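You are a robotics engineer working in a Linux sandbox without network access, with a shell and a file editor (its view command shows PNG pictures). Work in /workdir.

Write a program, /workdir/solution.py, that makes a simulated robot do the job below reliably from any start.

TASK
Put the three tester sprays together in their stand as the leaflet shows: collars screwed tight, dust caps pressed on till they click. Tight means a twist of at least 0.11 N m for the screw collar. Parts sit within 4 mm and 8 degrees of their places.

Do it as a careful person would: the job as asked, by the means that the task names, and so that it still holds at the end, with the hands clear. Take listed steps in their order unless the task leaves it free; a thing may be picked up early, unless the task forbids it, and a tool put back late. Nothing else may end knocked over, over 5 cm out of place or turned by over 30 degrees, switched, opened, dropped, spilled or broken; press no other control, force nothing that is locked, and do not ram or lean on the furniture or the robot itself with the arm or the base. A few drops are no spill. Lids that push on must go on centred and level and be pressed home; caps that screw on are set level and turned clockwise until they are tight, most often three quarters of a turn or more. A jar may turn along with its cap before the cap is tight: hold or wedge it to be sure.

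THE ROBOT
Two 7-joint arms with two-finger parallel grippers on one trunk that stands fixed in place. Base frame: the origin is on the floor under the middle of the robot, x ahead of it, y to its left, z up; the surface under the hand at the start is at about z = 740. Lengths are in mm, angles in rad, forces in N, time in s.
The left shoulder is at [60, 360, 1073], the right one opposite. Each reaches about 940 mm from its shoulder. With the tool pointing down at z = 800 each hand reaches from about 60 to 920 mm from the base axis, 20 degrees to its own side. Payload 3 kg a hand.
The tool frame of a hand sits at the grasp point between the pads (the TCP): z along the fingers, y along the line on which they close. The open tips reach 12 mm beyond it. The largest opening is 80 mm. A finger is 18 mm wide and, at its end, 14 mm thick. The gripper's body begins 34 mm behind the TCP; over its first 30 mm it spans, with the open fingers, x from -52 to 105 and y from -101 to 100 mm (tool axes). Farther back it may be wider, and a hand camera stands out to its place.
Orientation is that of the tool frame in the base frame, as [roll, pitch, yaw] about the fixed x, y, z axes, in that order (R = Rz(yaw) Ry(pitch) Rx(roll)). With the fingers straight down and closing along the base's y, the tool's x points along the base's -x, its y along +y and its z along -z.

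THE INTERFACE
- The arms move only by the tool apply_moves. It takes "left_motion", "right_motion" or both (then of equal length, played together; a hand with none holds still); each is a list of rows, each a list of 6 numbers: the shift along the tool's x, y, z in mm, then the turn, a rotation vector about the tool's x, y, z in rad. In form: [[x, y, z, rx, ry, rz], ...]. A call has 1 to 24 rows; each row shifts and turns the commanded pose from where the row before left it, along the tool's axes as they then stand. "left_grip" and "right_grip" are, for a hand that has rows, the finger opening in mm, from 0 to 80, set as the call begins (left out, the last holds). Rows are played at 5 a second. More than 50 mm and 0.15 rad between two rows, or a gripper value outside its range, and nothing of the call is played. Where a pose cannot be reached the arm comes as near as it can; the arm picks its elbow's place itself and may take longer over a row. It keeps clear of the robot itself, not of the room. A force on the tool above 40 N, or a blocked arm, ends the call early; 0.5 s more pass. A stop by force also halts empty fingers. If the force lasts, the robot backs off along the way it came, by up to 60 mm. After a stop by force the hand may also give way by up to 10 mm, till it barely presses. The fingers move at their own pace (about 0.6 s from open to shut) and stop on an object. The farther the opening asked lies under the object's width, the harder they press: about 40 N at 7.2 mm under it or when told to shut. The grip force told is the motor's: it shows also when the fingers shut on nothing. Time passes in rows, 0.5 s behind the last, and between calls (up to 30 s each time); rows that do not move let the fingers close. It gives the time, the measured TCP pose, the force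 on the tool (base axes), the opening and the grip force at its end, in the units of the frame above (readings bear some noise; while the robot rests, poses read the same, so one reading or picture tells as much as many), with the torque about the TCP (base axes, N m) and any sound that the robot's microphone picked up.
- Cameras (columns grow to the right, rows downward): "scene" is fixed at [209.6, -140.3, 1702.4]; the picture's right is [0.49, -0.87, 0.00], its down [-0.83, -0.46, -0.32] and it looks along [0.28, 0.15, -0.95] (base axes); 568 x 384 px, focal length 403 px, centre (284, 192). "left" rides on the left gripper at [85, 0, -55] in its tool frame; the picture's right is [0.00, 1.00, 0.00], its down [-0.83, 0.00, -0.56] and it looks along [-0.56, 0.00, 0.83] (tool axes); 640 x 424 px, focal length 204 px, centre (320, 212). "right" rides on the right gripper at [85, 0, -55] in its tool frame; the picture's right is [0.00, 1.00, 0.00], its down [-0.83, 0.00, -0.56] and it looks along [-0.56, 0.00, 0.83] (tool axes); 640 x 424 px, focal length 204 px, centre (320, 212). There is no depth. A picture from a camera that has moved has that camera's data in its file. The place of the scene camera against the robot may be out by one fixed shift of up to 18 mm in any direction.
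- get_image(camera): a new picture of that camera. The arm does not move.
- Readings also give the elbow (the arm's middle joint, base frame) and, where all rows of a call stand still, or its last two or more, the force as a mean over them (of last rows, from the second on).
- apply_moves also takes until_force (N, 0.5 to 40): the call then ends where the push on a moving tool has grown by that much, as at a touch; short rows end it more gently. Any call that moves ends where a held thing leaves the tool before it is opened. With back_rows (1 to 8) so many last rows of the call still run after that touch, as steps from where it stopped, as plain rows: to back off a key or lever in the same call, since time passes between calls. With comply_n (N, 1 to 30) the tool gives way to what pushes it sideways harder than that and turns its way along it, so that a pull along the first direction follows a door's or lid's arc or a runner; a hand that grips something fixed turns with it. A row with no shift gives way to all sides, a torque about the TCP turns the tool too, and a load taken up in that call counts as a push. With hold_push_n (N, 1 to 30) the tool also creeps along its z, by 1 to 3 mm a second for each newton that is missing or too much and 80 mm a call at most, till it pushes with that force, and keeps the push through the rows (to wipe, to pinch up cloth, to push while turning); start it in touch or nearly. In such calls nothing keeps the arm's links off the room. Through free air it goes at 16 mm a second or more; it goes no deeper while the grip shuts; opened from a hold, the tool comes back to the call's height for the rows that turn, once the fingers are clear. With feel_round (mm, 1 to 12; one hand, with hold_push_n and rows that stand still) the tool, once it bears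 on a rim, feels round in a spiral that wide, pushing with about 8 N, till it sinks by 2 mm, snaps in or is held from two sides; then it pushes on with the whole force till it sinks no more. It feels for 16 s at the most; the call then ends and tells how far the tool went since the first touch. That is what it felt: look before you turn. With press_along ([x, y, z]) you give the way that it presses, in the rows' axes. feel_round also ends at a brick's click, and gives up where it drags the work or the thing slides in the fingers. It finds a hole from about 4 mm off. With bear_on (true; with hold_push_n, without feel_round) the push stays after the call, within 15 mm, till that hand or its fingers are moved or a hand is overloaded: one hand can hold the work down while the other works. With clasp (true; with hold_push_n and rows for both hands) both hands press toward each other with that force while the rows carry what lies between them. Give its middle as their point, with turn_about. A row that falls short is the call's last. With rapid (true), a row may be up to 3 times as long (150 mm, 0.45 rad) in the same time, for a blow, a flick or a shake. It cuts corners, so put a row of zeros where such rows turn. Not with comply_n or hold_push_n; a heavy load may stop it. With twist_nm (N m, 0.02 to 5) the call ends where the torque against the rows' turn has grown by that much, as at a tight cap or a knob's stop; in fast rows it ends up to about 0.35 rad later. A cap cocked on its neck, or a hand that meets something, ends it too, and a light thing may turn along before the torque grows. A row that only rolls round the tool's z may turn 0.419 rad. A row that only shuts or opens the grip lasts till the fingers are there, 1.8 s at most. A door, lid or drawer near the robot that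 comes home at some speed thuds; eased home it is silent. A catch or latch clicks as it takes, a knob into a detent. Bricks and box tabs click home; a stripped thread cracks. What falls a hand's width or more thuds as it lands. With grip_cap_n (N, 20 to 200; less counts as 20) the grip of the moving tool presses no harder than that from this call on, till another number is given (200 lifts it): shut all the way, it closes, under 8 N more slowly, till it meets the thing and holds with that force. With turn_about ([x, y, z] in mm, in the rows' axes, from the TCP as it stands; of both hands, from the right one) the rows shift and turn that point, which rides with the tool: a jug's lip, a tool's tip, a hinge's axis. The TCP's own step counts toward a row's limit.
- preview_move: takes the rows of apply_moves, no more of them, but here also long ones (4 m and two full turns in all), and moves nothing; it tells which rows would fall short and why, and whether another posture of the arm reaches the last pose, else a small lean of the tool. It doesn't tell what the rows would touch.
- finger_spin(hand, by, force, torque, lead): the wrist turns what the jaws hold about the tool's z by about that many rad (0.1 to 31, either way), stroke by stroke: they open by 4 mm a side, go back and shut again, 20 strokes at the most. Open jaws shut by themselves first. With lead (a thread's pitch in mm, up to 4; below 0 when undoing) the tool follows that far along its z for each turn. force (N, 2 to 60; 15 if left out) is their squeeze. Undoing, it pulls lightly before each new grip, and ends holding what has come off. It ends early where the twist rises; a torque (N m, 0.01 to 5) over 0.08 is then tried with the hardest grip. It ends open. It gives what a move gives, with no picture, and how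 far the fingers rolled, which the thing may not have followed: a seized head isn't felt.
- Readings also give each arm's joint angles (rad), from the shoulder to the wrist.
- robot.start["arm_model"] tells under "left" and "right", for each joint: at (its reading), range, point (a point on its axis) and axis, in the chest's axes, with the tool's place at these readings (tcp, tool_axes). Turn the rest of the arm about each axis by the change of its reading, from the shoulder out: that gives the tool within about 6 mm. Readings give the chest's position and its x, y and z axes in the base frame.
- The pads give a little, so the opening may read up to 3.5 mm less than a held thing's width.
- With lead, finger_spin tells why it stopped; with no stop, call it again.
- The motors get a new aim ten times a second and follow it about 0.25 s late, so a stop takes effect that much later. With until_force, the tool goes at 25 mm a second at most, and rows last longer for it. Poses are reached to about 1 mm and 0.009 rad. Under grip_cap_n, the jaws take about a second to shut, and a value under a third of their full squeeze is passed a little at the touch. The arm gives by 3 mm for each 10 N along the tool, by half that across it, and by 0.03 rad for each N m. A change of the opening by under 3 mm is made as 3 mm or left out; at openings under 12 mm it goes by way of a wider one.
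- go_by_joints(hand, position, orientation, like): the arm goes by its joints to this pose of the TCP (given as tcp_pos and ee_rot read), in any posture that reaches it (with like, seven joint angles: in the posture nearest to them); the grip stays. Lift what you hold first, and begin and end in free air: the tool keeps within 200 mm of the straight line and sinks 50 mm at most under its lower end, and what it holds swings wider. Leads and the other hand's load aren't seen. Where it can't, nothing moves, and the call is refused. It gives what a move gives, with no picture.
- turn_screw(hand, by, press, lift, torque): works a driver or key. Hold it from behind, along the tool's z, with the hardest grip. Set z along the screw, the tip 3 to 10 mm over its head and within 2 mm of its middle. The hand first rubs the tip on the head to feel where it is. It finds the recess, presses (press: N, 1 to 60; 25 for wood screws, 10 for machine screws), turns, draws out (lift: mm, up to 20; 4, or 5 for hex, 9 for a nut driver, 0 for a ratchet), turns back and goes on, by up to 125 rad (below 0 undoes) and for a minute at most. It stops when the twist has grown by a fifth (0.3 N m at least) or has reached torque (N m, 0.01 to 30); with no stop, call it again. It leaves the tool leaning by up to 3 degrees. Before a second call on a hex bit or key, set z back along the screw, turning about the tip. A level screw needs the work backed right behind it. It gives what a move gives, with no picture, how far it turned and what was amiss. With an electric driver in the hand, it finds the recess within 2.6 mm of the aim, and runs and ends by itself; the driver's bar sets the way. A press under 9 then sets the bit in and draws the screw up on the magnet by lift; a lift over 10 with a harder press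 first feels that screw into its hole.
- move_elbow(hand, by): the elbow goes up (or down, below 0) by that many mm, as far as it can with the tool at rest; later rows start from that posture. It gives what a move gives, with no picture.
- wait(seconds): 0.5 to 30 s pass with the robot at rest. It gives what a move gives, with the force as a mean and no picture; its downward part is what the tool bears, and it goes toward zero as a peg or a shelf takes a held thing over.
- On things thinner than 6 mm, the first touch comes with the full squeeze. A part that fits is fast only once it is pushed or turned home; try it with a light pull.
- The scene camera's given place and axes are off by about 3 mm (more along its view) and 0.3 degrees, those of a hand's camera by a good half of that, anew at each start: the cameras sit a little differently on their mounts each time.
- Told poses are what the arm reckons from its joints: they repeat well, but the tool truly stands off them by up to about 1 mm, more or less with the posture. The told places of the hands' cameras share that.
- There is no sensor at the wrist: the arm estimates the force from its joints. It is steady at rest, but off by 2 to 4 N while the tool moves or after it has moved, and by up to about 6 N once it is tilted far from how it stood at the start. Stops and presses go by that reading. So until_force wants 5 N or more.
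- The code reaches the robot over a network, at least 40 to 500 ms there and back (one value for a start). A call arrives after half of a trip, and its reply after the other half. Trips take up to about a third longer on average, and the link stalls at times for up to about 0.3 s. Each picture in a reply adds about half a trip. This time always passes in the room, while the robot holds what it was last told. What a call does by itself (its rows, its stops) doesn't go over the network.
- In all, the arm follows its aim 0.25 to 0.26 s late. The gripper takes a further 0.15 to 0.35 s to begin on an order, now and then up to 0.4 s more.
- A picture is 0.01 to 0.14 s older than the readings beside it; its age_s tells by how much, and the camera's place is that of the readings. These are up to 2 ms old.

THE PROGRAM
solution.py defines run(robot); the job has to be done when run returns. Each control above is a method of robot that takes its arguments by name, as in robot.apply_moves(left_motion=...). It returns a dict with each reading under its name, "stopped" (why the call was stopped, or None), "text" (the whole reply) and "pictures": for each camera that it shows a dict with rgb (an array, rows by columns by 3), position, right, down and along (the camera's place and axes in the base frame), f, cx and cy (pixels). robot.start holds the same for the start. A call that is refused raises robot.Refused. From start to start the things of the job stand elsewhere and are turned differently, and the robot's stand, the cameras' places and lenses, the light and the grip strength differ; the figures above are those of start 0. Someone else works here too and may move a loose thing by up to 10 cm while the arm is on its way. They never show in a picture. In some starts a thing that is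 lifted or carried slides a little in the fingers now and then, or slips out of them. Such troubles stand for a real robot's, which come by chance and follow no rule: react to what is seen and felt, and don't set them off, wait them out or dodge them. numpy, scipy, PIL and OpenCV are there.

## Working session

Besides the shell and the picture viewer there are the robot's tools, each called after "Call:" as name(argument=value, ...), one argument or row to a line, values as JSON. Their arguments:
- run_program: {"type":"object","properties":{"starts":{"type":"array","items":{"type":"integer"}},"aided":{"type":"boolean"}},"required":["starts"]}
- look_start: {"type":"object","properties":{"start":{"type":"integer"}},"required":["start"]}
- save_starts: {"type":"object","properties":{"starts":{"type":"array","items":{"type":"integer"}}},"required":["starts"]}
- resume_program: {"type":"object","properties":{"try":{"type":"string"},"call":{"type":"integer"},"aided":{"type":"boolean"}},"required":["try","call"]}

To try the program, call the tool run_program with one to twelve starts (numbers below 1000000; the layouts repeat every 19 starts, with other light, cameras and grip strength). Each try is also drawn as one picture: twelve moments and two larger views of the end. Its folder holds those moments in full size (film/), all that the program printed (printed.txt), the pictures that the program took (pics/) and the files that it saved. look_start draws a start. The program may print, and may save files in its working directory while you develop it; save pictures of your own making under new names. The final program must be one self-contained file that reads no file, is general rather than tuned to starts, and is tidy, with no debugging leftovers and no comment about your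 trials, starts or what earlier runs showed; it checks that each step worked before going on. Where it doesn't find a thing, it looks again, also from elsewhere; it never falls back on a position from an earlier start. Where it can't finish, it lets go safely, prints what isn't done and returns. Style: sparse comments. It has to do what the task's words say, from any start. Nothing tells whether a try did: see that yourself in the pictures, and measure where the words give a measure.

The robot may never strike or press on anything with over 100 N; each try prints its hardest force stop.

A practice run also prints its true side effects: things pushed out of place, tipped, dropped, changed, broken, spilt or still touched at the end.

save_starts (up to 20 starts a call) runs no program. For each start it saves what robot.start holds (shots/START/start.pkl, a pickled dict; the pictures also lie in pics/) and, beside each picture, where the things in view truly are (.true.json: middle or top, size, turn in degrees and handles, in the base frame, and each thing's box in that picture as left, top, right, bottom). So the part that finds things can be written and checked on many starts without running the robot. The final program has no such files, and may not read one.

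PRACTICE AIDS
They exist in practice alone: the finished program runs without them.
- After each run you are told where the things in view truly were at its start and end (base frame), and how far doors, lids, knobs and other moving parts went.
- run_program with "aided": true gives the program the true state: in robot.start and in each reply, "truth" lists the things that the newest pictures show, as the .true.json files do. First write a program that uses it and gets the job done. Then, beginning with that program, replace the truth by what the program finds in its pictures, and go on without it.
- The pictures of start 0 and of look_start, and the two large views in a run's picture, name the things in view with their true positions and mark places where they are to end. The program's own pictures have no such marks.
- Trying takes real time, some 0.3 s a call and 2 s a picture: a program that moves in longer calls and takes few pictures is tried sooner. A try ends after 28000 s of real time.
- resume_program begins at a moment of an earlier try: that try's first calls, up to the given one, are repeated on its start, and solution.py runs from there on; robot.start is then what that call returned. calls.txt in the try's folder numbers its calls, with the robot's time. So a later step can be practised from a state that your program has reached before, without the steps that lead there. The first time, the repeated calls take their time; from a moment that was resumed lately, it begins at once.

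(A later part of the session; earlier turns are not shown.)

```bash
cd /workdir && cat src/d_arm.py
```

```text
# ---------------------------------------------------------------- arms

class Trouble(Exception):
    """Something went wrong that a new look and another try may mend."""


class Pose:
    """The tool pointing down, headed along yaw (not wrapped) and pitched about the line on which it closes."""

    def __init__(self, pos, yaw=0.0, pitch=0.0):
        self.pos, self.yaw, self.pitch = np.array(pos, float), yaw, pitch
        c, s = math.cos(pitch), math.sin(pitch)
        self.axes = spin(yaw) @ np.array([[-c, 0, s], [0, 1, 0], [-s, 0, -c]])

    def shifted(self, by):
        return Pose(self.pos + by, self.yaw, self.pitch)

    def at_height(self, z):
        return self.shifted((z - self.pos[2]) * UP)

    def steps_to(self, other, length, angle):
        swing = math.hypot(other.yaw - self.yaw, other.pitch - self.pitch)
        n = math.ceil(max(norm(other.pos - self.pos) / length, swing / angle) - 1e-6)
        return [Pose(self.pos + k * (other.pos - self.pos), self.yaw + k * (other.yaw - self.yaw),
                     self.pitch + k * (other.pitch - self.pitch)) for k in np.arange(1, n + 1) / max(n, 1)]


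class Grasp:
    """How a thing sits in the hand: its foot in tool axes, the pitch that sets it upright, its yaw less the hand's."""

    def __init__(self, thing, pos, axes, seen=None):
        seen = seen or thing
        self.thing, self.foot = thing, (seen.pos - pos) @ axes
        inside = axes.T @ seen.axes
        self.pitch = math.atan2(-inside[0, 2], -inside[2, 2])
        level = Pose(pos, 0, self.pitch).axes @ inside
        self.twist = math.atan2(level[1, 0], level[0, 0])

    def pose_for(self, foot, yaw):
        pose = Pose(foot, yaw, self.pitch)
        return pose.shifted(-pose.axes @ self.foot)

    def load_at(self, pos, axes):
        inside = Pose(pos, 0, self.pitch).axes.T @ spin(self.twist)
        return Thing(self.thing.kind, pos + axes @ self.foot, axes=axes @ inside)


UPPER_ARM, FOREARM, WRIST_BACK, WRIST_SIDE, FOREARM_KINK = 326.6, 392.8, 207.0, 88.0, 0.212


def rows_between(pos, axes, poses):
    rows = []
    for pose in poses:
        rows.append([*((pose.pos - pos) @ axes), *Rotation.from_matrix(axes.T @ pose.axes).as_rotvec()])
        pos, axes = pose.pos, pose.axes
    return [[float(value) for value in row] for row in rows]


class Arm:
    def __init__(self, robot, side):
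        self.robot, self.side, self.sign = robot, side, 1 if side == 'left' else -1
        model = robot.start['arm_model'][side]
        self.shoulder = np.array(robot.start['chest position']) + model['point'][1]
        roll_sign = np.sign(model['axis'][6][2])
        self.roll_range = sorted(roll_sign * np.array(model['range'][6]))
        self.mount, self.grasp, self.parked, self.clicks = np.zeros(6), None, False, 0
        self.read(robot.start)
        eye, axes = camera_frame(robot.start['pictures'][side])
        self.tool_from_camera = (self.pos - eye) @ axes, axes.T @ self.axes
        self.aim = Pose(self.pos, self.bearing(self.pos) + roll_sign * model['at'][6])
        self.resync()

    def read(self, reply):
        self.pos = np.array(reply[self.side + '_tcp_pos'], float)
        self.axes = Rotation.from_euler('xyz', reply[self.side + '_ee_rot']).as_matrix()
        self.opening = reply[self.side + '_opening']
        self.torque = reply[self.side + '_moment'][2]

    @property
    def pose(self):
        yaw = self.aim.yaw + wrap(math.atan2(-self.axes[0, 1], self.axes[1, 1]) - self.aim.yaw)
        return Pose(self.pos, yaw, math.atan2(self.axes[:, 2] @ spin(yaw)[:, 0], -self.axes[2, 2]))

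    def resync(self):
        self.aim, self.aim_axes = self.pose, self.axes

    def bearing(self, pos):
        return math.atan2(*(pos - self.shoulder)[1::-1])

    def posture(self, pose):
        """With the elbow up: wrist, forearm's direction, room to full stretch (mm) and to the roll's ends (rad)."""
        z = pose.axes[:, 2]
        wrist = back = pose.pos - WRIST_BACK * z
        for _ in range(4):
            way = wrist - self.shoulder
            span = norm(way)
            bend = math.acos(np.clip((span ** 2 + FOREARM ** 2 - UPPER_ARM ** 2) / (2 * span * FOREARM), -1, 1))
            slope = math.asin(way[2] / span) - bend - FOREARM_KINK
            forearm = spin(self.bearing(wrist)) @ [math.cos(slope), 0, math.sin(slope)]
            outward = forearm - (forearm @ z) * z
            outward /= norm(outward)
            wrist = back - WRIST_SIDE * outward
        plain = pose.yaw - self.bearing(pose.pos)
        roll = plain + wrap(math.atan2(-outward @ pose.axes[:, 1], -outward @ pose.axes[:, 0]) - plain)
        slack = UPPER_ARM + FOREARM - norm(wrist - self.shoulder)
        return wrist, forearm, slack, min(roll - self.roll_range[0], self.roll_range[1] - roll)

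    def reaches(self, pose, spare=6.0):
        _, _, slack, roll_room = self.posture(pose)
        return slack > spare and roll_room > 0.12

    def follow(self, poses, rest=0, grip=None, **options):
        """Plays the poses as rows; returns why they were stopped, if they were."""
        if grip is not None:
            options[self.side + '_grip'] = float(np.clip(grip, 0, 80))
        poses = poses + [(poses or [self.aim])[-1]] * rest or [self.aim]
        for first in range(0, len(poses), 24):
            path = [self.aim, *poses[first:first + 24]]
            rows = rows_between(self.aim.pos, self.aim_axes, path[1:])
            reply = self.robot.apply_moves(**{self.side + '_motion': rows}, **options)
            self.read(reply)
            self.clicks += bool(re.search('heard.*(snap|click)', reply['text']))
            stopped = reply['stopped']
            self.aim = self.nearest_on(path) if stopped else path[-1]
            self.aim_axes = self.aim.axes
            if stopped:
                if 'measured one' in stopped:
                    self.resync()
                return stopped
        return None

    def nearest_on(self, path):
        fine = [path[0]] + [pose for a, b in zip(path, path[1:]) for pose in a.steps_to(b, 0.2, 0.004)]
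        return min(fine, key=lambda pose: norm(pose.pos - self.pos) + 100 * norm(pose.axes - self.axes))

    def move(self, *corners, stride=45.0, rest=0, grip=None):
        """Goes through free air, from corner to corner."""
        poses, last = [], self.aim
        for corner in corners:
            steps = last.steps_to(corner, stride, 0.14)
            poses += [last] * bool(poses and steps) + steps
            last = corner
        stopped = self.follow(poses, rest, grip)
        if stopped:
            raise Trouble(f'the {self.side} arm was stopped: {stopped}')
        missed = norm(self.pos - self.aim.pos)
        if rest and missed > 2:
            self.resync()
            if missed > 15:
                raise Trouble(f'the {self.side} arm fell short')

    def roll(self, yaw):
        """Turns the upright tool about itself."""
        if self.follow(self.aim.steps_to(Pose(self.aim.pos, yaw), 1, 0.4), rest=1):
            raise Trouble(f'the {self.side} hand was stopped while turning')

    def trim(self, goal, foot=(0, 0, 0), within=0.5):
        """Nudges the hand until the point foot (tool axes) stands as it would in the goal pose."""
        for share in (1, 0.6):
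            off = goal.pos + goal.axes @ foot - self.pos - self.axes @ foot
            swing = goal.yaw - self.pose.yaw
            if norm(off * [1, 1, 0.3]) < within and abs(swing) + abs(goal.pitch - self.aim.pitch) < within / 80:
                return
            self.move(Pose(self.aim.pos + share * off, self.aim.yaw + share * swing, goal.pitch), stride=15, rest=1)

    def lower(self, by, force, gentle=0.0):
        """Goes straight down, the last part slowly, until the push has grown by force; tells whether it has."""
        slow = self.aim.shifted(-max(by - gentle, 0) * UP)
        poses = self.aim.steps_to(slow, max(5.0, by / 10), 1) + slow.steps_to(self.aim.shifted(-by * UP), 2.5, 1)
        stopped = self.follow(poses, until_force=force)
        if stopped and 'as much as was asked' not in stopped:
            raise Trouble(f'the {self.side} arm was stopped: {stopped}')
        return bool(stopped)

    def holds(self):
        return abs(self.opening - PARTS[self.grasp.thing.kind].width(self.grasp.twist)) < 4

        self.follow([], grip=opening)

    def look(self):
        picture = self.robot.get_image(camera=self.side)['pictures'][self.side]
        (eye, axes), (shift, swing) = camera_frame(picture), self.tool_from_camera
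        self.pos, self.axes = eye + axes @ shift, axes @ swing
        load = self.grasp and self.grasp.load_at(self.pos, self.axes)
        return View(picture, self.pos, self.axes, self.opening, self.mount, load)
```

```bash
cd /workdir && cat src/e_plan.py
```

```text
# ---------------------------------------------------------------- planning

def boxes(*rows):
    """Rounded boxes from rows of (x range, y range, z range, rounding)."""
    spans = np.array([row[:3] for row in rows], float)
    rounding = np.array([row[3] for row in rows], float)
    return spans.mean(2), abs(spans[..., 1] - spans[..., 0]) / 2 - rounding[:, None], rounding


def box_gaps(points, shape):
    middles, halves, rounding = shape
    if not len(points):
        return np.full(len(middles), 99.0)
    outside = abs(points[:, None] - middles) - halves
    return (np.linalg.norm(outside.clip(min=0), axis=-1) + outside.max(-1).clip(max=0)).min(0) - rounding


@functools.lru_cache(None)
def hand_boxes(opening):
    fingers = [((-9.5, 9.5), (side * opening / 2, side * (opening / 2 + thick)), zs, 0)
               for side in (-1, 1) for thick, zs in ((14.3, (-5, 12)), (20, (-14, -5)), (26, (-34, -14)))]
    return boxes(*fingers, ((-21, 21), (-104, 104), (-80, -34), 4), ((-32, 32), (-104, 104), (-110, -70), 8),
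                 ((-53, -20), (-17, 17), (-81, -45), 0), ((76, 111), (-17, 17), (-84, -46), 4),
                 ((20, 85), (-8, 8), (-105, -62), 0), ((-32, 32), (-94, 82), (-158, -108), 10),
                 ((-47, 47), (-47, 47), (-270, -108), 28))


FINGER_BOXES = 6


def gaps(arm, pose, opening, cloud):
    """How far each part of the hand and the forearm stays from the cloud and from the table."""
    middles, halves, rounding = shape = hand_boxes(round(opening))
    near = (cloud - pose.pos) @ pose.axes
    near = near[(abs(near - [28, 0, -128]) < [110, 130, 166]).all(1)]
    floor = pose.pos[2] + middles @ pose.axes[2] - halves @ abs(pose.axes[2]) - rounding - TABLE
    floor[:FINGER_BOXES] = 99
    wrist, forearm, _, _ = arm.posture(pose)
    balls = wrist - np.outer([-45, 0, 60, 120, 180], forearm)
    tall = cloud[cloud[:, 2] > balls[:, 2].min() - 90]
    arm_gap = np.linalg.norm(tall[:, None] - balls, axis=-1).min(initial=200) - 62
    return np.r_[np.minimum(box_gaps(near, shape), floor), min(arm_gap, balls[:, 2].min() - 62 - TABLE)]


def load_gap(load, cloud):
    near = load.local(cloud)
    shape = boxes(*[(*zip(s.points.min(0), s.points.max(0)), 0) for s in load.solids])
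    return box_gaps(near[(abs(near) < 170).all(1)], shape).min()


def crowding(gap):
    return 10 * ((1 - gap.clip(max=20) / 20) ** 3).sum()


class Part:
    """How one kind of part is handled. Heights are over its foot.

    stroke: how far over its seat its foot starts; play: how far off the seat's height it may come to rest;
    slack: how far off centre it still goes in."""

    def __init__(self, height, grasp, widths, symmetry, stroke, play, slack, pitches):
        self.height, self.grasp, self.widths, self.symmetry = height, grasp, widths, symmetry
        self.stroke, self.play, self.slack, self.pitches = stroke, play, slack, pitches

    def width(self, twist):
        return self.widths[round(twist / (math.pi / 2)) % len(self.widths)]


LEANS = (0, 10, -10, 20, -20, 28, -28)
STEEP_LEANS = LEANS + (-40, -50)
PARTS = {**{tone: Part(118, 88, (36, 50), math.pi, 36, 6, 2.0, LEANS) for tone in COLOURS},
         'pump': Part(138, 128, (14,), 2 * math.pi, 120, 5, 3.0, LEANS),
         'collar': Part(24, 14, (31,), None, 45, 2.5, 0.9, (0,)),
         'cap': Part(32, 22, (27,), None, 34, 3, 1.3, (0,)),
         'sign': Part(34, 37, (4, 180), math.pi, 18, 3, 1.5, (-72, -66, -60)),
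         'pump holder': Part(138, 114, (156, 40), math.pi, 20, 4, 3.0, (0, 10, -10))}
SIGN_END = 89.0
EASY = 14.0

Plan = collections.namedtuple('Plan', 'cost arm thing goal pick place')


def grasp_pose(kind, foot, yaw, pitch):
    tips = 12.4 * math.cos(pitch) + 9.5 * abs(math.sin(pitch))
    pose = Pose(foot + max(PARTS[kind].grasp, tips + 1.6) * UP, yaw, pitch)
    return pose.shifted(spin(yaw) @ [SIGN_END, 0, 0]) if kind == 'sign' else pose


def open_width(kind, twist):
    return PARTS[kind].width(twist) + (14 if kind == 'sign' else 22)


def free_width(kind, twist):
    return PARTS[kind].width(twist) + (6 if kind == 'sign' else 9)


def rate_poses(arm, thing, pitch, cloud, placing=False):
    """The poses in which the arm can hold the thing where it is, with their costs."""
    kind = thing.kind
    step = math.pi / 2 if PARTS[kind].symmetry == math.pi else math.pi / 18
    cloud = cloud[np.linalg.norm(cloud[:, :2] - thing.pos[:2], axis=1) < 420]
    lift = max(PARTS[kind].stroke + 20, TABLE + 70 - thing.pos[2])
    rated = []
    for k in range(-math.ceil(7 / step), math.ceil(7 / step) + 1):
        pose = grasp_pose(kind, thing.pos, thing.yaw + k * step, pitch)
        facing = pose.yaw - arm.bearing(thing.pos)
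        top = pose.shifted(lift * UP)
        if abs(facing) > 3.8 or PARTS[kind].width(k * step) > 60 or not (arm.reaches(pose) and arm.reaches(top)):
            continue
        gap = gaps(arm, pose, (free_width if placing else open_width)(kind, k * step), cloud)
        if placing and kind == 'sign':
            gap[:FINGER_BOXES] += 8
        if gap[:FINGER_BOXES].min() > 1.5 and gap[FINGER_BOXES:].min() > 3.5:
            stretch = max(0, 60 - arm.posture(top)[2])
            rated.append((crowding(gap) + 0.8 * abs(facing) + 0.06 * stretch, pose))
    return rated


def turned_right(goal, yaw):
    symmetry = PARTS[goal.kind].symmetry
    matters = goal.seated and symmetry or goal.kind == 'pump holder'
    return not matters or abs(wrap(yaw - goal.yaw, symmetry if goal.seated else 2 * math.pi)) < 0.1


def wrong_turn_cost(goal, yaw):
    """A pump's nozzle should face the front if it can; other parts must fit their seats."""
    return 0 if turned_right(goal, yaw) else 12 if goal.kind == 'pump' else math.inf


class Scene:
    """What is known to stand on the table."""

    def __init__(self, arms):
        self.arms, self.things, self.clutter = arms, [], np.zeros((0, 3))

    def all(self, *kinds):
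        return [thing for thing in self.things if thing.kind in kinds]

    def loose(self, *kinds):
        return [thing for thing in self.all(*kinds) if not thing.seated]

    def one(self, kind):
        return self.all(kind)[0]

    def riders(self, thing):
        return [other for other in self.things if other.base is thing]

    def relocate(self, thing, to):
        for rider in self.riders(thing):
            rider.pos, rider.axes = to.world(thing.local(rider.pos)), to.axes @ thing.axes.T @ rider.axes
        thing.pos, thing.axes = to.pos, to.axes

    def cloud(self, without=(), extra=()):
        return np.vstack([self.clutter] + [t.skin() for t in [*self.things, *extra] if t not in without])

    def stack(self, place):
        return [t for t in self.things if t.seated and norm(t.pos[:2] - place[:2]) < 12]

    def seat(self, kind, index):
        """The part as it is to stand in its place."""
        stand = self.one('stand')
        place = stand.world(SLOT if kind == 'sign' else POCKETS[index] + SEAT_HEIGHTS.get(kind, 0) * UP)
        goal = Thing(kind, place, stand.yaw)
        goal.base, goal.index = stand, index
        return goal

    def open_seats(self, kind):
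        """The seats that are ready for a part of the kind."""
        if kind in COLOURS or kind == 'sign':
            return [self.seat(kind, COLOURS.index(kind) if kind in COLOURS else 0)]
        seats = [self.seat(kind, index) for index in range(3)] if kind in SEAT_HEIGHTS else []
        return [seat for seat in seats if len(self.stack(seat.pos)) == 1 + list(SEAT_HEIGHTS).index(kind)]

    def settle(self, thing):
        """Notes it if the thing stands in a seat."""
        for seat in self.open_seats(thing.kind):
            if norm((thing.pos - seat.pos) * [1, 1, 0.4]) < 5:
                for under in self.stack(seat.pos):
                    under.solids = [solid for solid in under.solids if solid.tone != 'mouth']
                thing.base, thing.index = seat.base, seat.index

    def sprays(self):
        return [self.seat(kind, index) for index, tone in enumerate(COLOURS) for kind in (tone, 'collar', 'cap')]

    def plan(self, thing, goal, pitches=None, without=()):
        """The best arm and poses to take the thing to the goal, or None."""
        pitches, best = pitches or PARTS[thing.kind].pitches, None
        without = [thing, *self.riders(thing), *without]
        here, there = self.cloud(without), self.cloud(without + self.stack(goal.pos))
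        for pitch, arm in itertools.product(pitches, self.arms):
            base = 0.2 * abs(pitch - pitches[0]) + 3 * (pitch != pitches[0]) + 1.5 * arm.parked
            if best and base > best.cost:
                continue
            picks = rate_poses(arm, thing, math.radians(pitch), here)
            places = picks and rate_poses(arm, goal, math.radians(pitch), there, placing=True)
            for (pick_cost, pick), (place_cost, place) in itertools.product(picks, places):
                swing = place.yaw - pick.yaw
                cost = base + pick_cost + place_cost + 0.3 * abs(swing) + wrong_turn_cost(goal, thing.yaw + swing)
                if cost < (best.cost if best else math.inf):
                    best = Plan(cost, arm, thing, goal, pick, place)
        return best

    def plan_place(self, arm, goal):
        """The best yaw at which the arm can bring what it holds to the goal, or None."""
        grasp = arm.grasp
        cloud = self.cloud([grasp.thing, *self.riders(grasp.thing), *self.stack(goal.pos)])
        rated = [(cost + wrong_turn_cost(goal, pose.yaw + grasp.twist) + 0.3 * abs(pose.yaw - arm.aim.yaw), pose.yaw)
                 for cost, pose in rate_poses(arm, goal, grasp.pitch, cloud, placing=True)]
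        cost, yaw = min(rated, default=(math.inf, None))
        return yaw if cost < math.inf else None

    def free_turn(self, arm, pose, opening):
        """The widest span of yaws about the pose through which the hand can turn: (lowest, highest)."""
        cloud = self.cloud(self.stack(pose.pos))
        cloud = cloud[np.linalg.norm(cloud - pose.pos, axis=1) < 300]
        ends = []
        for step in (-0.1, 0.1):
            turned = Pose(pose.pos, pose.yaw + step)
            while arm.posture(turned)[3] > 0.25 and gaps(arm, turned, opening, cloud).min() > 3:
                turned = Pose(pose.pos, turned.yaw + step)
            ends.append(turned.yaw - step)
        return ends

    def awkward(self, thing):
        """Whether the thing will be hard to take from straight above once the sprays stand."""
        cloud = self.cloud([thing, *self.loose(*COLOURS)], self.sprays())
        return all(cost > EASY for arm in self.arms for cost, _ in rate_poses(arm, thing, 0, cloud))

    def free_spots(self, thing, count):
        """The thing as it could stand on bare table near the robot, best first."""
        places = spots(range(300, 640, 15), range(-390, 391, 15))
        cloud = self.cloud([thing], self.sprays())
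        low, tall = (cKDTree(part[:, :2]).query(places)[0] for part in (cloud, cloud[cloud[:, 2] > TABLE + 48]))
        room = np.minimum(low, tall - 45)
        merit = np.where(room > 42, room.clip(max=70), -np.inf) - 0.05 * np.linalg.norm(places - [520, 0], axis=1)
        found = []
        while len(found) < count and merit.max() > -np.inf:
            place = places[merit.argmax()]
            found.append(thing.copy([*place, TABLE]))
            merit[np.linalg.norm(places - place, axis=1) < 100] = -np.inf
        return found

    def plan_aside(self, thing, without=()):
        """A plan that takes the thing from a tight or distant place to one from which it reaches its seat."""
        bottle = thing.kind in COLOURS
        seat = self.seat(thing.kind, COLOURS.index(thing.kind) if bottle else 1)
        for spot in self.free_spots(thing, 6):
            onward = self.plan(spot, seat, without=[thing])
            if onward and onward.cost < EASY:
                plan = self.plan(thing, spot, LEANS if bottle else STEEP_LEANS, without)
                if plan or abs(spot.pos[1]) < 150:
                    return plan
        return None

    def plan_room(self, thing):
        """A plan that sets the pump holder down where it no longer keeps the hand from the thing, or None."""
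        holder = self.one('pump holder')
        along = [holder, *self.riders(holder)]
        freed = norm(thing.pos - holder.pos) < 220 and self.plan_aside(thing, along)
        if not freed or freed.cost > 2 * EASY:
            return None
        others = self.cloud(along, [freed.goal])
        others = others[np.linalg.norm(others[:, :2] - holder.pos[:2], axis=1) < 420]
        for shift in sorted(spots(range(-240, 121, 20), range(-60, 201, 20)), key=norm):
            spot = holder.copy(holder.pos + [*shift, 0])
            if load_gap(spot, others) < 12 or norm(spot.pos - freed.goal.pos) < 190:
                continue
            filled = np.vstack([spot.skin(), spot.skin() + 30 * UP])
            if gaps(freed.arm, freed.pick, 55, filled).min() > 14:
                plan = self.plan(holder, spot)
                if plan and plan.cost < 2 * EASY:
                    return plan
        return None

    def plan_push(self, home):
        """An arm and two poses that push the sign's holder just far enough from the sprays to take the sign."""
        sign, holder, stand = self.one('sign'), self.one('sign holder'), self.one('stand')
        cloud = self.cloud([sign, holder])
        ahead = sign.yaw + math.pi / 2 + math.pi * (sign.local(stand.pos)[1] < 0)
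        options = itertools.product(range(0, 45, 4), np.radians(range(-24, 25, 6)))
        for shift, swing in sorted(options, key=lambda option: option[0] + 80 * abs(option[1])):
            moved = sign.copy(sign.pos - spin(ahead) @ [shift, 0, 0], sign.yaw + swing)
            under = holder.copy(holder.pos + moved.pos - sign.pos, holder.yaw + swing)
            if norm(under.pos - home.pos) > 40 or abs(wrap(under.yaw - home.yaw, math.pi)) > 0.43 or \
                    shift < 45 * abs(swing) or load_gap(under, cloud) < 4:
                continue
            plan = self.plan(moved, self.seat('sign', 0), (-72,), [sign, holder])
            if not plan or plan.cost > 17:
                continue
            for pitch, arm in itertools.product(np.radians((0, 10, 20, 28)), self.arms):
                yaw = wrap(ahead)
                tip = Pose((0, 0, 0), yaw, pitch).axes @ [9.5, 0, 12]
                start = Pose(holder.pos + spin(yaw) @ [14, 0, 0] + 13 * UP - tip, yaw, pitch)
                end = Pose(under.pos + spin(yaw + swing) @ ([8, 0, 13] - tip @ spin(yaw)), yaw + swing, pitch)
                if all(arm.reaches(pose) and gaps(arm, pose, 60, cloud)[FINGER_BOXES:].min() > 6 for pose in (start, end)):
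                    return arm, start, end
        return None
```

```bash
cd /workdir && cat src/f_job.py
```

```text
# ---------------------------------------------------------------- the job

HIGH = TABLE + 305
PITCH = 3.0 / (2 * math.pi)
WIND = 0.25
TRIES = 10
WANTED = {**dict.fromkeys(COLOURS, 1), 'pump holder': 1, 'stand': 1, 'sign': 1, 'leaflet': 2, 'cap': 3, 'collar': 3,
          'pump': 3}
SUPPORTS = {'pump': COLOURS, 'collar': COLOURS, 'cap': ('collar',)}


class Job:
    def __init__(self, robot):
        self.arms = [Arm(robot, 'right'), Arm(robot, 'left')]
        self.scene = Scene(self.arms)
        self.homes, self.goal, self.blocked, self.doubted = {}, None, None, set()

    # -- getting about

    def held(self):
        return [t for arm in self.arms if arm.grasp for t in (arm.grasp.thing, *self.scene.riders(arm.grasp.thing))]

    def standing(self):
        held = self.held()
        return [thing for thing in self.scene.things if thing not in held]

    def route(self, arm, goal, grip=None):
        """Goes up, across at the lowest height that is clear, and down."""
        cloud = self.scene.cloud(self.held())
        cloud = cloud[cloud[:, 2] > TABLE + 30]
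        start, opening = arm.aim, max(arm.opening, grip or 0)

        def clear(pose):
            load = arm.grasp and arm.grasp.load_at(pose.pos, pose.axes)
            return gaps(arm, pose, opening, cloud).min() > 14 and \
                (not load or load.pos[2] > TABLE + 45 and load_gap(load, cloud) > 9)

        lowest = max(min(start.pos[2], goal.pos[2]), TABLE + 90) if self.scene.things else HIGH
        for height in np.arange(lowest, max(lowest, HIGH + 30) + 1, 12):
            over = [pose.at_height(max(height, pose.pos[2])) for pose in (start, goal)]
            if all(clear(pose) for pose in over[0].steps_to(over[1], 20, 0.2)):
                break
        arm.move(*over, goal, rest=2, grip=grip)

    def park(self, arm):
        if not arm.parked:
            self.route(arm, Pose((330, arm.sign * 580, 1080), arm.sign * 0.5))
            arm.parked = True

    def travel(self, arm, goal, grip=None):
        for other in self.arms:
            if other is not arm:
                self.park(other)
        arm.parked = False
        self.route(arm, goal, grip)

    def look_from(self, arm, pose, grip=None):
        self.travel(arm, pose, grip)
        return arm.look()

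    # -- looking

    def look_around(self, lookouts):
        views = []
        for arm in sorted(self.arms, key=lambda arm: arm.parked):
            taken = [self.look_from(arm, Pose((x, arm.sign * y, HIGH), arm.sign * yaw), None if arm.grasp else 80)
                     for x, y, yaw in lookouts]
            if not arm.mount.any() and not arm.grasp:
                mount = calibrate(taken)
                arm.mount = arm.mount if mount is None else mount
                for view in taken:
                    view.remount(arm.mount)
            views += taken
        return views

    def survey(self):
        """Finds everything; looks again from other places for what doesn't show."""
        views = []
        for lookouts in (((400, 170, 0), (660, 170, 0), (560, 0, -1.05)), ((640, 300, -0.9), (720, 60, 0), (480, 20, 0.7))):
            views += self.look_around(lookouts)
            missing = self.take_stock(views)
            if not missing:
                self.scene.clutter = find_clutter(views, self.standing())
                return
        raise Trouble('not found: ' + ', '.join(missing))

    def take_stock(self, views):
        scene, missing = self.scene, []
        for kind, count in WANTED.items():
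            lost = [thing for thing in self.standing() if thing.kind == kind and kind != 'leaflet'
                    and not thing.seated and not self.recognise(thing, views)]
            count -= len(scene.all(kind)) - len(lost)
            if count:
                known = [thing for thing in self.standing() if thing not in lost and thing.base not in lost]
                found = search(kind, count, views, known, ((650, 1100), (-300, 800)) if kind == 'leaflet' else BENCH)
                missing += [kind] * (count - len(found)) * (kind != 'leaflet')
                for old, new in itertools.zip_longest(lost, found):
                    if old and new:
                        self.shift(old, new)
                        self.doubted.discard(old)
                    elif new:
                        self.add(new)
        return missing

    def recognise(self, thing, views):
        """Finds a known thing where it was last, or else in a seat that it may have fallen into."""
        if thing.kind == 'pump' and thing.base:
            return True
        for place in [thing, *self.scene.open_seats(thing.kind)]:
            seen = self.locate(thing, views, moves_of(thing.kind) + shifts(0.3 * UP), place)
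            if seen:
                self.shift(thing, seen)
                self.scene.settle(thing)
                return True
        return False

    def add(self, thing):
        scene = self.scene
        scene.things.append(thing)
        if thing.kind == 'pump holder':
            thing.axes = spin(wrap(thing.yaw + math.pi / 2, math.pi) - math.pi / 2)
            for place in RACK:
                scene.things.append(Thing('pump', thing.world(place), thing.yaw))
                scene.things[-1].base = thing
        if thing.kind == 'sign':
            thing.base = Thing('sign holder', thing.pos - 10 * UP, thing.yaw)
            scene.things.append(thing.base)
            self.homes['sign holder'] = thing.base.copy()

    def shift(self, thing, to):
        """Notes that the thing, with all that rides on it, stands elsewhere."""
        if thing.kind in ('pump holder', 'sign'):
            to = to.copy(yaw=thing.yaw + wrap(to.yaw - thing.yaw, math.pi))
        if thing.kind == 'sign' and thing.base and not thing.seated:
            self.scene.relocate(thing.base, to.copy(to.pos - 10 * UP))
        self.scene.relocate(thing, to)

    def locate(self, thing, views, moves, place=None):
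        """The thing as the pictures show it near its known place, or near the one given; else None."""
        place = place or thing
        trial = place.copy()
        matched, share = fit(trial, views, [other for other in self.standing() if other is not thing], moves)
        if matched < 20 or share < 0.4 or norm(trial.pos - place.pos) > 14:
            return None
        return trial.copy([*trial.pos[:2], place.pos[2]], trial.yaw)

    def sight(self, thing, views):
        """Refines where the thing stands."""
        seen = self.locate(thing, views, moves_of(thing.kind) + shifts(0.3 * UP))
        if not seen:
            raise Trouble(f'the {thing.kind} is not where it was')
        self.shift(thing, seen)

    def review(self, view):
        """Checks that the loose things near the hand still stand where they were seen."""
        things = self.standing()
        for thing in things:
            if not thing.base and thing not in self.doubted and norm(thing.pos - view.hand.pos) < 330:
                shown, share = view.presence(thing, things)
                if shown > 30 and share < 0.22:
                    self.doubted.add(thing)
                    raise Trouble(f'the {thing.kind} seems to have moved')

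    def check_grasp(self, arm, view):
        """Sees how the load sits in the fingers, in which it may have slid."""
        grasp, load, (x, y, z) = arm.grasp, view.load, view.hand.axes.T
        part = PARTS[load.kind]
        if not arm.holds():
            raise Trouble(f'the {load.kind} has left the hand')
        swing = 0.015 if part.height > 50 or load.kind == 'sign' else 0.003
        moves = shifts(0.6 * x, 1.5 * z) + turns(swing * y)
        matched, share = fit(load, [view], [], moves, about=load.local(view.hand.pos))
        if matched > 30 and share > 0.4 and load.kind != 'pump':
            arm.grasp = Grasp(grasp.thing, view.hand.pos, view.hand.axes, load)
            if abs(arm.grasp.pitch - grasp.pitch) < 0.06:
                arm.grasp.pitch = grasp.pitch
        view.carry(arm.grasp.load_at(view.hand.pos, view.hand.axes))

    # -- handling

    def hover(self, arm, pose, least):
        """The pose raised by least, and by up to 45 mm more as far as the arm reaches."""
        raised = [pose.shifted((least + more) * UP) for more in (45, 30, 15)]
        return next((high for high in raised if arm.reaches(high, 15)), raised[-1])

    def grip(self, plan):
        arm, thing, part = plan.arm, plan.thing, PARTS[plan.thing.kind]
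        twist = plan.pick.yaw - thing.yaw
        clearance = part.height - part.grasp + 21

        def pose():
            yaw = plan.pick.yaw + (wrap(thing.yaw + twist - plan.pick.yaw) if part.symmetry == math.pi else 0)
            return grasp_pose(thing.kind, thing.pos, yaw, plan.pick.pitch)

        views = [self.look_from(arm, self.hover(arm, pose(), clearance), open_width(thing.kind, twist))]
        self.sight(thing, views)
        self.review(views[0])
        arm.move(pose().shifted(clearance * UP), stride=20, rest=2)
        views.append(arm.look())
        self.sight(thing, views)
        arm.trim(pose().shifted(clearance * UP), within=1.3)
        if arm.lower(arm.pos[2] - pose().pos[2], 8):
            raise Trouble(f'the hand touched something on its way down to the {thing.kind}')
        arm.set_grip(0)
        if abs(arm.opening - part.width(twist)) > 4:
            raise Trouble(f'the fingers missed the {thing.kind}')
        arm.grasp = Grasp(thing, arm.pos, arm.axes)
        arm.grasp.foot[1] = 0
        if part.symmetry == math.pi:
            arm.grasp.twist = wrap(twist)

    def pick(self, plan):
        self.grip(plan)
        self.goal, plan.thing.base = plan.goal, None
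        plan.arm.move(plan.arm.aim.shifted((120 if plan.thing.kind == 'pump' else 30) * UP), stride=20)

    def sight_goal(self, goal, views):
        """Where the load's foot is to go, by what it is to stand on."""
        if not goal.seated:
            return goal
        stand = self.scene.one('stand')
        self.sight(stand, views)
        goal = self.scene.seat(goal.kind, goal.index)
        for under in self.scene.stack(goal.pos):
            if under.kind in SUPPORTS.get(goal.kind, ()):
                if goal.kind == 'collar':
                    seen = self.locate(under, views, shifts((0.2, 0, 0), (0, 0.2, 0), 0.3 * UP) + turns(0.02 * UP))
                    under = seen or under
                else:
                    self.sight(under, views)
                goal.pos[:2] = under.pos[:2]
        return goal

    def place(self, arm):
        """Brings what the arm holds to its goal and sets it down."""
        thing, goal = arm.grasp.thing, self.goal
        part = PARTS[thing.kind]
        goal = self.scene.seat(thing.kind, goal.index) if goal.seated else goal
        yaw = self.scene.plan_place(arm, goal)
        if yaw is None:
            raise Trouble(f'there is no room to set the {thing.kind} down')
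        twist, stroke = yaw - goal.yaw, part.stroke if goal.seated else 12
        lead = goal.axes @ [0, -25, 0] * (thing.kind == 'sign')

        def pose(offset):
            return arm.grasp.pose_for(goal.pos + offset, yaw + wrap(goal.yaw + twist - yaw))

        views = [self.look_from(arm, self.hover(arm, pose(lead), stroke))]
        self.check_grasp(arm, views[0])
        goal = self.sight_goal(goal, views)
        self.review(views[0])
        arm.move(pose(lead + stroke * UP), stride=20, rest=2)
        views.append(arm.look())
        self.check_grasp(arm, views[1])
        goal = self.sight_goal(goal, views)
        clicks = arm.clicks
        self.sink(arm, pose(0), stroke)
        thing.pos[2], thing.fast = goal.pos[2], thing.kind == 'cap' and arm.clicks > clicks
        if thing.kind == 'collar' and goal.seated:
            self.screw(arm)
        else:
            self.let_go(arm)
        self.sight(thing, [arm.look()])
        self.scene.settle(thing)

    def sink(self, arm, seated, rise):
        """Lowers the load home. Where it stops on a rim, lifts it and tries the likeliest other spot."""
        foot, part = arm.grasp.foot, PARTS[arm.grasp.thing.kind]
        offsets = np.c_[spots(*[np.linspace(-3.5, 3.5, 29) * part.slack] * 2), np.zeros(29 ** 2)]
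        fresh = np.exp(-0.5 * ((offsets @ spin(seated.yaw) / part.slack / [1.4, 1, 1]) ** 2).sum(1))
        belief, rim = fresh, None
        for _ in range(14):
            arm.trim(seated.shifted(offsets[belief.argmax()] + rise * UP), foot, within=max(0.4, part.slack / 3))
            touched = arm.lower(rise + part.play + 3, 6, gentle=part.play + 11)
            at = arm.pos + arm.axes @ foot - seated.pos - seated.axes @ foot
            if touched and abs(at[2]) < part.play:
                return
            if not touched or at[2] < 0:
                break
            if rim is None or abs(at[2] - rim) > 3:
                belief, rim = fresh, at[2]
            belief = belief * (1 - 0.97 * np.exp(-(np.linalg.norm((offsets - at)[:, :2], axis=1) / part.slack) ** 4))
            rise = at[2] + 3
            arm.move(arm.aim.shifted(3.5 * UP))
        raise Trouble(f'the {arm.grasp.thing.kind} did not reach its place')

    def let_go(self, arm):
        grasp, thing = arm.grasp, arm.grasp.thing
        part, load = PARTS[thing.kind], grasp.load_at(arm.pos, arm.axes)
        self.scene.relocate(thing, thing.copy([*load.pos[:2], thing.pos[2]], load.yaw))
        arm.grasp = None
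        arm.set_grip(free_width(thing.kind, grasp.twist))
        arm.move(arm.aim.shifted((part.height - part.grasp + 34) * UP), stride=20, rest=2)

    def screw(self, arm):
        """Turns the held collar clockwise, stroke by stroke, until it is tight, and lets go."""
        grasp, collar, start = arm.grasp, arm.grasp.thing, arm.pose
        top = self.scene.seat('collar', 0).pos[2]
        turned = (top - collar.pos[2]) / PITCH
        axis = grasp.load_at(start.pos, start.axes).pos + (0.8 + PITCH * turned) * UP
        low, high = self.scene.free_turn(arm, start.shifted(-6 * UP), 44)

        def pose(angle, yaw):
            return grasp.pose_for(axis - PITCH * min(angle, 14) * UP, yaw)

        def stroke(angle):
            poses, done = [], 0
            while done < angle:
                done = min(angle, done + (0.14 if turned + done < 11.6 else 0.06))
                poses.append(pose(turned + done, arm.aim.yaw - done))
            return poses

        try:
            for _ in range(12):
                before = arm.aim.yaw
                stopped = arm.follow(stroke(before - low - WIND), twist_nm=0.3)
                turned += before - arm.aim.yaw
                arm.follow(stroke(WIND * bool(stopped)), rest=3)
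                turned += WIND * bool(stopped)
                wound = arm.torque
                arm.set_grip(44)
                if wound - arm.torque > 0.17:
                    collar.fast = True
                    # The bottle has wedged in its pocket: turn it straight again.
                    arm.set_grip(0)
                    return arm.move(Pose(arm.aim.pos + 0.5 * UP, arm.aim.yaw + 0.11), rest=1)
                if turned > 20:
                    break
                arm.roll(high)
                arm.trim(pose(turned, high), grasp.foot, within=0.8)
                arm.set_grip(0)
            raise Trouble('the collar does not get tight')
        finally:
            collar.pos[2] = top - min(PITCH * turned, 6)
            self.let_go(arm)

    def tighten(self, collar):
        plan = self.scene.plan(collar, collar)
        if not plan:
            raise Trouble('no way to reach a loose collar')
        self.grip(plan)
        self.screw(plan.arm)

    def press(self, cap):
        """Presses the cap on with the shut fingertips until it clicks."""
        arm = min(self.arms, key=lambda arm: norm(arm.pos - cap.pos))
        if norm(arm.pos - cap.pos) > 90:
            plan = self.scene.plan(cap, cap)
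            if not plan:
                raise Trouble('no way to reach a loose cap')
            arm = plan.arm
            self.sight(cap, [self.look_from(arm, plan.pick.shifted(44 * UP), 40)])
        above, clicks = Pose(cap.pos + 52 * UP, arm.aim.yaw), arm.clicks
        arm.set_grip(0)
        arm.move(above, stride=15, rest=1)
        for force in (18, 28):
            touched = arm.lower(22, force, gentle=18)
            down = touched and arm.pos[2] < cap.pos[2] + 47
            arm.move(above, stride=10)
            if arm.clicks > clicks:
                break
        cap.fast = arm.clicks > clicks or down
        if not cap.fast:
            raise Trouble('the cap did not click')

    def carry(self, plan):
        self.pick(plan)
        self.place(plan.arm)

    def push_sign(self):
        push = self.scene.plan_push(self.homes['sign holder'])
        if not push:
            return False
        arm, start, end = push
        sign = self.scene.one('sign')
        views = [self.look_from(arm, start.shifted(70 * UP), 60)]
        self.sight(sign, views)
        if arm.lower(70, 8, gentle=20):
            raise Trouble('the hand touched something behind the sign')
        arm.follow(start.steps_to(end, 3, 0.04), until_force=10)
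        arm.move(arm.aim.shifted(spin(end.yaw) @ [4, 0, 0]), rest=1)
        arm.move(arm.aim.shifted(70 * UP), stride=20, rest=2)
        self.shift(sign, sign.copy(sign.pos + end.pos - start.pos + spin(start.yaw) @ [6, 0, 0], sign.yaw + end.yaw - start.yaw))
        self.sight(sign, [arm.look()])
        return True

    # -- what comes next

    def free(self, thing):
        """Moves the thing to an easy place, or first the pump holder out of its way; tells whether it could."""
        scene = self.scene
        plan = scene.plan_aside(thing)
        if (not plan or plan.cost > 1.5 * EASY) and 'pump holder' not in self.homes:
            room = scene.plan_room(thing)
            if room:
                self.homes['pump holder'], self.blocked = room.thing.copy(), thing
                plan = room
        if plan:
            self.carry(plan)
        return bool(plan)

    def next_parts(self):
        """The parts that the leaflet calls for now, each with its seat."""
        scene = self.scene
        bottles = sorted(scene.loose(*COLOURS), key=lambda bottle: -bottle.pos[0])
        if bottles:
            return [(bottle, scene.seat(bottle.kind, COLOURS.index(bottle.kind))) for bottle in bottles[:1]]
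        for kind in ('pump', 'collar', 'cap'):
            if scene.loose(kind):
                return [(thing, scene.open_seats(kind)[0]) for thing in scene.loose(kind)]
        return [(sign, scene.seat('sign', 0)) for sign in scene.loose('sign')]

    def step(self):
        """Does the next thing; tells whether there was any left."""
        scene = self.scene
        for arm in self.arms:
            if arm.grasp:
                self.place(arm)
                return True
        for thing in scene.all('collar', 'cap'):
            if thing.seated and not thing.fast:
                (self.tighten if thing.kind == 'collar' else self.press)(thing)
                return True
        if self.blocked:
            thing, self.blocked = self.blocked, None
            return self.free(thing) or True
        if 'pump holder' in self.homes:
            plan = scene.plan(scene.one('pump holder'), self.homes['pump holder'])
            if plan:
                self.carry(plan)
                del self.homes['pump holder']
                return True
        if scene.loose(*COLOURS):
            if any(scene.awkward(thing) and self.free(thing) for thing in scene.loose('collar', 'cap')):
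                return True
        parts = self.next_parts()
        if not parts:
            return False
        plans = [plan for plan in (scene.plan(thing, seat) for thing, seat in parts) if plan]
        plan = min(plans, key=lambda plan: plan.cost, default=None)
        if not plan or plan.cost > 1.5 * EASY:
            thing = plan.thing if plan else parts[0][0]
            if self.push_sign() if thing.kind == 'sign' else thing.kind != 'pump' and self.free(thing):
                return True
        if not plan:
            raise Trouble(f'no way to take the {parts[0][0].kind} to its place')
        self.carry(plan)
        return True

    def withdraw(self):
        """Takes the hands up and clear of whatever they were at."""
        for arm in self.arms:
            if not arm.parked:
                arm.resync()
                if not (arm.grasp and arm.holds()):
                    arm.grasp = None
                    arm.set_grip(arm.opening + 12)
                arm.move(arm.aim.at_height(max(HIGH, arm.pos[2])), stride=20, rest=1)

    def work(self):
        """Works through the steps, looking anew after each trouble."""
        steps = iter(range(70))
        for attempt in range(TRIES):
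            try:
                if attempt:
                    self.withdraw()
                self.survey()
                for _ in steps:
                    if not self.step():
                        break
                return
            except Trouble as trouble:
                print(f'Trouble: {trouble}.')

    def undone(self):
        scene = self.scene
        counts = {kind: count - sum(t.seated and (t.fast or kind not in ('collar', 'cap')) for t in scene.all(kind))
                  for kind, count in WANTED.items() if kind in PARTS and kind != 'pump holder'}
        return [f'{count} x {kind}' for kind, count in counts.items() if count]

    def run(self):
        self.work()
        self.withdraw()
        for arm in self.arms:
            self.park(arm)
        print('Not done: ' + ', '.join(self.undone()) if self.undone() else 'All parts are in place.')


def run(robot):
    Job(robot).run()
```

```bash
cd /workdir && cat src/z_dev.py && cat ed.py res.py lg.sh rv.py && ls && ls runs | tail -30 && df -h /workdir | tail -1
```

```text
# ======== DEV ========
import time as _time, pickle as _pickle, traceback as _tb
_LOG=open('log.txt','w'); _S={'n':0,'t':0.0,'truth':None,'job':None,'t0':_time.time()}
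def log(*a):
    f=lambda x: str(np.round(x,1).tolist()).replace(',','') if isinstance(x,np.ndarray) else f'{x:.2f}' if isinstance(x,float) else str(x)
    _LOG.write(f"#{_S['n']} {_S['t']:.0f}s "+' '.join(map(f,a))+'\n'); _LOG.flush()
_KIND={'tester stand':'stand','mist pump':'pump','tester sign':'sign','screw collar':'collar','dust cap':'cap','pump holder':'pump holder'}
def _true(thing):
    best=None
    for t in _S['truth'] or []:
        k=_KIND.get(t['name']) or ('spray bottle' in t['name'] and t['name'].split()[0])
        if k==thing.kind:
            mid=thing.world([0,0,t['size'][2]/2]); d=np.array(t['centre'])-mid
            if best is None or norm(d)<norm(best[0]): best=(d,t)
    if not best: return ''
    return f"TRUE{np.round(best[0],1).tolist()} dyaw {math.degrees(wrap(math.radians(best[1]['yaw'])-thing.yaw,math.pi)):.1f} tilt {best[1].get('tilt')}".replace(',','')
class _Robot:
    def __init__(s,r): s.r=r; s.start=r.start; s.Refused=r.Refused
    def __getattr__(s,name):
        def call(**k):
            r=getattr(s.r,name)(**k); _S['n']+=1; _S['t']=r.get('time',_S['t'])
            if name=='get_image': _S['truth']=r.get('truth')
            else:
                h='left' if 'left_motion' in k or k.get('hand')=='left' else 'right'
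                o={a:b for a,b in k.items() if 'motion' not in a}
                ex=[l for l in r['text'].split('\n') if not l.startswith(('time','left','chest','right','truth','stops so'))]
                o={a.replace(h+'_',''):b for a,b in o.items()}; ex=[l.replace('the force on the tool changed by as much as was asked','TOUCH').split('; the commanded pose now lies')[0] for l in ex]
                if o or ex: log('   ',h[0],len(k.get(h+'_motion',[])),o,np.array(r[h+'_tcp_pos']),'yaw %.3f'%r[h+'_ee_rot'][2],'F',np.array(r[h+'_contact_force']),'Mz',r[h+'_moment'][2],'op',r[h+'_opening'],' | '.join(ex)[:230])
            return r
        return call
_look=Arm.look
def look(self):
    v=_look(self); v.n=_S['n']; j=_S['job']
    _pickle.dump(dict(pic=dict(position=v.told_eye,right=v.told_axes[:,0],down=v.told_axes[:,1],along=v.told_axes[:,2],f=v.focal,cx=v.centre[0],cy=v.centre[1]),side=self.side,pos=self.pos,axes=self.axes,opening=self.opening,mount=self.mount,load=v.load and (v.load.kind,v.load.pos,v.load.axes),things=[(t.kind,t.pos,t.axes) for t in j.standing()],truth=_S['truth']),open(f'look{v.n:03d}.pkl','wb'))
    return v
Arm.look=look
_fit=fit
def fit(*a,**k):
    r=_fit(*a,**k); _S['fit']=r; return r
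_locate=Job.locate
def locate(self,thing,views,*a,**k):
    r=_locate(self,thing,views,*a,**k); t=r or thing
    log('  locate',thing.kind,len(views),bool(r),'n',_S['fit'][0],'sh',_S['fit'][1],'d',(t.pos-thing.pos)[:2],'%.1f'%math.degrees(wrap(t.yaw-thing.yaw)),'at',t.pos,_true(t)); return r
Job.locate=locate
_pres=View.presence
def presence(self,thing,others):
    r=_pres(self,thing,others)
    if r[0]>30 and r[1]<0.55: log('  presence',thing.kind,thing.pos,r[0],float(r[1]))
    return r
View.presence=presence
_cg=Job.check_grasp
def check_grasp(self,arm,view):
    g=arm.grasp; before=_true(view.load); ld=view.load; _cg(self,arm,view); s=Grasp(ld,view.hand.pos,view.hand.axes)
    log('  inhand',g.thing.kind,'n',_S['fit'][0],'sh',_S['fit'][1],'dfoot',s.foot-g.foot,'dpitch %.1f'%math.degrees(s.pitch-g.pitch),'before',before[:22],'after',_true(view.load))
Job.check_grasp=check_grasp
def _trace(name,desc=lambda *a:''):
    f=getattr(Job,name)
    def g(self,*a,**k):
        log(name.upper(),desc(*a),'real %.0f'%(_time.time()-_S['t0']))
        try: return f(self,*a,**k)
        except Trouble as t: log('TROUBLE in',name,t); raise
    setattr(Job,name,g)
_trace('survey'); _trace('tighten'); _trace('withdraw'); _trace('place',lambda a:a.grasp.thing.kind); _trace('screw'); _trace('sink'); _trace('press'); _trace('push_sign')
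_trace('pick',lambda p:f"{p.thing.kind} {p.arm.side} cost {p.cost:.0f} at {p.thing.pos.round()} yaw {math.degrees(p.pick.yaw):.0f} pitch {math.degrees(p.pick.pitch):.0f} to {p.goal.pos.round()} {'seat' if p.goal.seated else 'spot'}")
TRIES=4
def _dump(j):
    T=j.scene.things; ix=lambda t: None if t is None else T.index(t)
    th=lambda t: None if t is None else (t.kind,t.pos.tolist(),t.axes.tolist(),ix(t.base),t.index,bool(t.fast),len(t.solids))
    return dict(things=[th(t) for t in T],clutter=j.scene.clutter.astype(np.int16).tolist(),homes={k:th(t) for k,t in j.homes.items()},goal=th(j.goal),blocked=ix(j.blocked),
        arms=[dict(mount=a.mount.tolist(),parked=a.parked,tfc=[x.tolist() for x in a.tool_from_camera],aim=(a.aim.pos.tolist(),a.aim.yaw,a.aim.pitch),shoulder=a.shoulder.tolist(),rr=[float(x) for x in a.roll_range],
        grasp=a.grasp and (ix(a.grasp.thing),a.grasp.foot.tolist(),a.grasp.pitch,a.grasp.twist)) for a in j.arms],n=_S['n'])
def _restore(robot,d):
    def init(a,robot,side):
        e=d['arms'][side=='left']; a.robot,a.side,a.sign=robot,side,1 if side=='left' else -1
        a.shoulder,a.roll_range,a.mount,a.parked,a.clicks,a.grasp=np.array(e['shoulder']),e['rr'],np.array(e['mount']),e['parked'],0,None
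        a.tool_from_camera=[np.array(x) for x in e['tfc']]; a.read(robot.start if side+'_tcp_pos' in robot.start else robot.wait(seconds=0.5)); a.aim=Pose(*e['aim']); a.aim_axes=a.aim.axes
    Arm.__init__=init; j=Job(robot); T=j.scene.things
    def mk(e):
        t=Thing(e[0],e[1],axes=np.array(e[2])); t.index,t.fast=e[4],e[5]; t.solids=t.solids[:e[6]]; return t
    T+=[mk(e) for e in d['things']]
    for t,e in zip(T,d['things']): t.base=None if e[3] is None else T[e[3]]
    j.scene.clutter=np.array(d['clutter'],float).reshape(-1,3); j.homes={k:mk(e) for k,e in d['homes'].items()}; j.blocked=None if d['blocked'] is None else T[d['blocked']]
    if d['goal']: j.goal=mk(d['goal']); j.goal.base=None if d['goal'][3] is None else T[d['goal'][3]]
    for a,e in zip(j.arms,d['arms']):
        if e['grasp']: g=a.grasp=Grasp(T[e['grasp'][0]],a.pos,a.axes); g.foot,g.pitch,g.twist=np.array(e['grasp'][1]),*e['grasp'][2:]
    _S['n']=d['n']; return j
def _saving(name):
    f=getattr(Job,name)
    def g(self,*a,**k):
        open(f"state{_S['n']:03d}{name[0]}.json",'w').write(__import__('json').dumps(_dump(self),default=float)); return f(self,*a,**k)
    setattr(Job,name,g)
_saving('step'); _saving('withdraw')
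RESUME=None
def run(robot):
    robot=_Robot(robot)
    job=_S['job']=_restore(robot,RESUME) if RESUME else Job(robot)
    if RESUME:
        survey=job.survey
        def first():
            job.survey=survey
            if RESUME.get('trouble'): raise Trouble('resumed')
        job.survey=first
    try: job.run()
    except Exception: log(_tb.format_exc()); print(_tb.format_exc().splitlines()[-1][:200])
    log('END real %.0f'%(_time.time()-_S['t0']))
def sub(path, old, new, n=1):
    path='src/'+{'A':'a_geometry','V':'b_vision','S':'c_search','R':'d_arm','P':'e_plan','J':'f_job','Z':'z_dev'}[path]+'.py'
    s=open(path).read(); assert s.count(old)>=1, (path, old[:70]); open(path,'w').write(s.replace(old,new,n))
def between(path, start, end, new):
    path='src/'+{'A':'a_geometry','V':'b_vision','S':'c_search','R':'d_arm','P':'e_plan','J':'f_job','Z':'z_dev'}[path]+'.py'
    s=open(path).read(); a=s.index(start); b=s.index(end,a) if end else len(s); open(path,'w').write(s[:a]+new+s[b:])
# res.py state.json : dev build that resumes from a saved state
import sys,json,os
os.system('./build.sh'); d=json.load(open(sys.argv[1])); d['trouble']=sys.argv[1].endswith('w.json')
s=open('solution.py').read().replace('RESUME=None\n','RESUME='+repr(d)+'\n'); open('solution.py','w').write(s); print('call',d['n'])
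#!/bin/sh
# lg.sh run start from to : log lines by call number
awk -v a=$3 -v b=$4 '/^#/{n=substr($1,2)+0; if(n>=a&&n<=b)print}' runs/$1_start$2/log.txt | sed -e "s/'until_force'/uf/; s/stopped in row/row/; s/(left hand)//; s/(right hand)//; s/the torque grew by the amount asked.*/TWIST/; s/ tilt 0$//" | cut -c1-${5:-175}
from tv import *
import sys,os
def load(run,n):
    run=glob.glob(f'runs/{run}*')[0] if not run.startswith('runs') else run
    d=pickle.load(open(f'{run}/look{n:03d}.pkl','rb'))
    ls=sorted(glob.glob(run+'/look*.pkl')); ps=[f for f in sorted(glob.glob(run+'/pics/*.png'),key=lambda f:int(os.path.basename(f).split('_')[0])) if not os.path.basename(f).startswith('000')]
    rgb=d['rgb'] if 'rgb' in d else cv2.imread(ps[ls.index(f'{run}/look{n:03d}.pkl')+len(ps)-len(ls)])[:,:,::-1]
    ld=d['load'] and Thing(d['load'][0],d['load'][1],axes=d['load'][2])
    v=View(dict(d['pic'],rgb=rgb),d['pos'],d['axes'],d['opening'],d['mount'],ld)
    v.things=[Thing(k,p,axes=a) for k,p,a in d['things']]; v.truth=d['truth']; return v
def draw(v,near=70,sc=3,r=(90,100),at=None,marks=True):
    c=v.hand.world([0,0,25]) if at is None else at
    T=[t for t in v.things if norm((t.pos-v.hand.pos)[:2])<near]+([v.load] if v.load else [])
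    im=overlay(v,[],sc,around(v,c,r),rot=False); x0,y0=around(v,c,r)[:2]
    for t in T*marks:
        ol=v.outline(t,v.things)
        for tone,pts,n in ol:
            for q in v.project(t.world(pts)): cv2.circle(im,tuple(np.round(((q-[x0,y0])*sc-.5)*8).astype(int)),7,(0,0,255),-1,cv2.LINE_AA,3)
        for q in v.edges(t,ol,2.5)[2]: cv2.circle(im,tuple(np.round(((q-[x0,y0])*sc-.5)*8).astype(int)),7,(0,255,255),-1,cv2.LINE_AA,3)
    return im[::-1,::-1]
if __name__=='__main__':
    grid([draw(load(sys.argv[1],int(n))) for n in sys.argv[2:]],3)
ba.py
base_explore.py
build.sh
cal.py
cs.py
data.py
det.py
ed.py
ex2.py
exp.py
exp_head.py
lay.py
layouts.txt
lg.sh
lib.py
mk_worlds.py
mont.py
mounts.pkl
moved.py
o1
o2
ortho.py
ov.py
ov2.py
padmounts.pkl
pecks.py
pics
pl.py
pl2.py
pl3.py
r2.py
r3.py
r4.py
res.py
runs
rv.py
shots
show.py
slides.py
solution.py
src
start0
t1.py
t2.py
t3.py
t4.py
top.py
tv.py
v
worlds.pkl
013_start9
014_start10
014_start11
014_start12
014_start13
014_start14
014_start15
014_start16
014_start17
014_start18
015_start7
016_start7
017_start0
018_start0
019_start0
019_start1
019_start2
019_start3
020_start0
020_start10
020_start11
020_start12
020_start15
020_start16
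020_start4
020_start5
020_start6
020_start7
020_start8
020_start9
/dev/vda        252G  2.6G   79G   4% /
```

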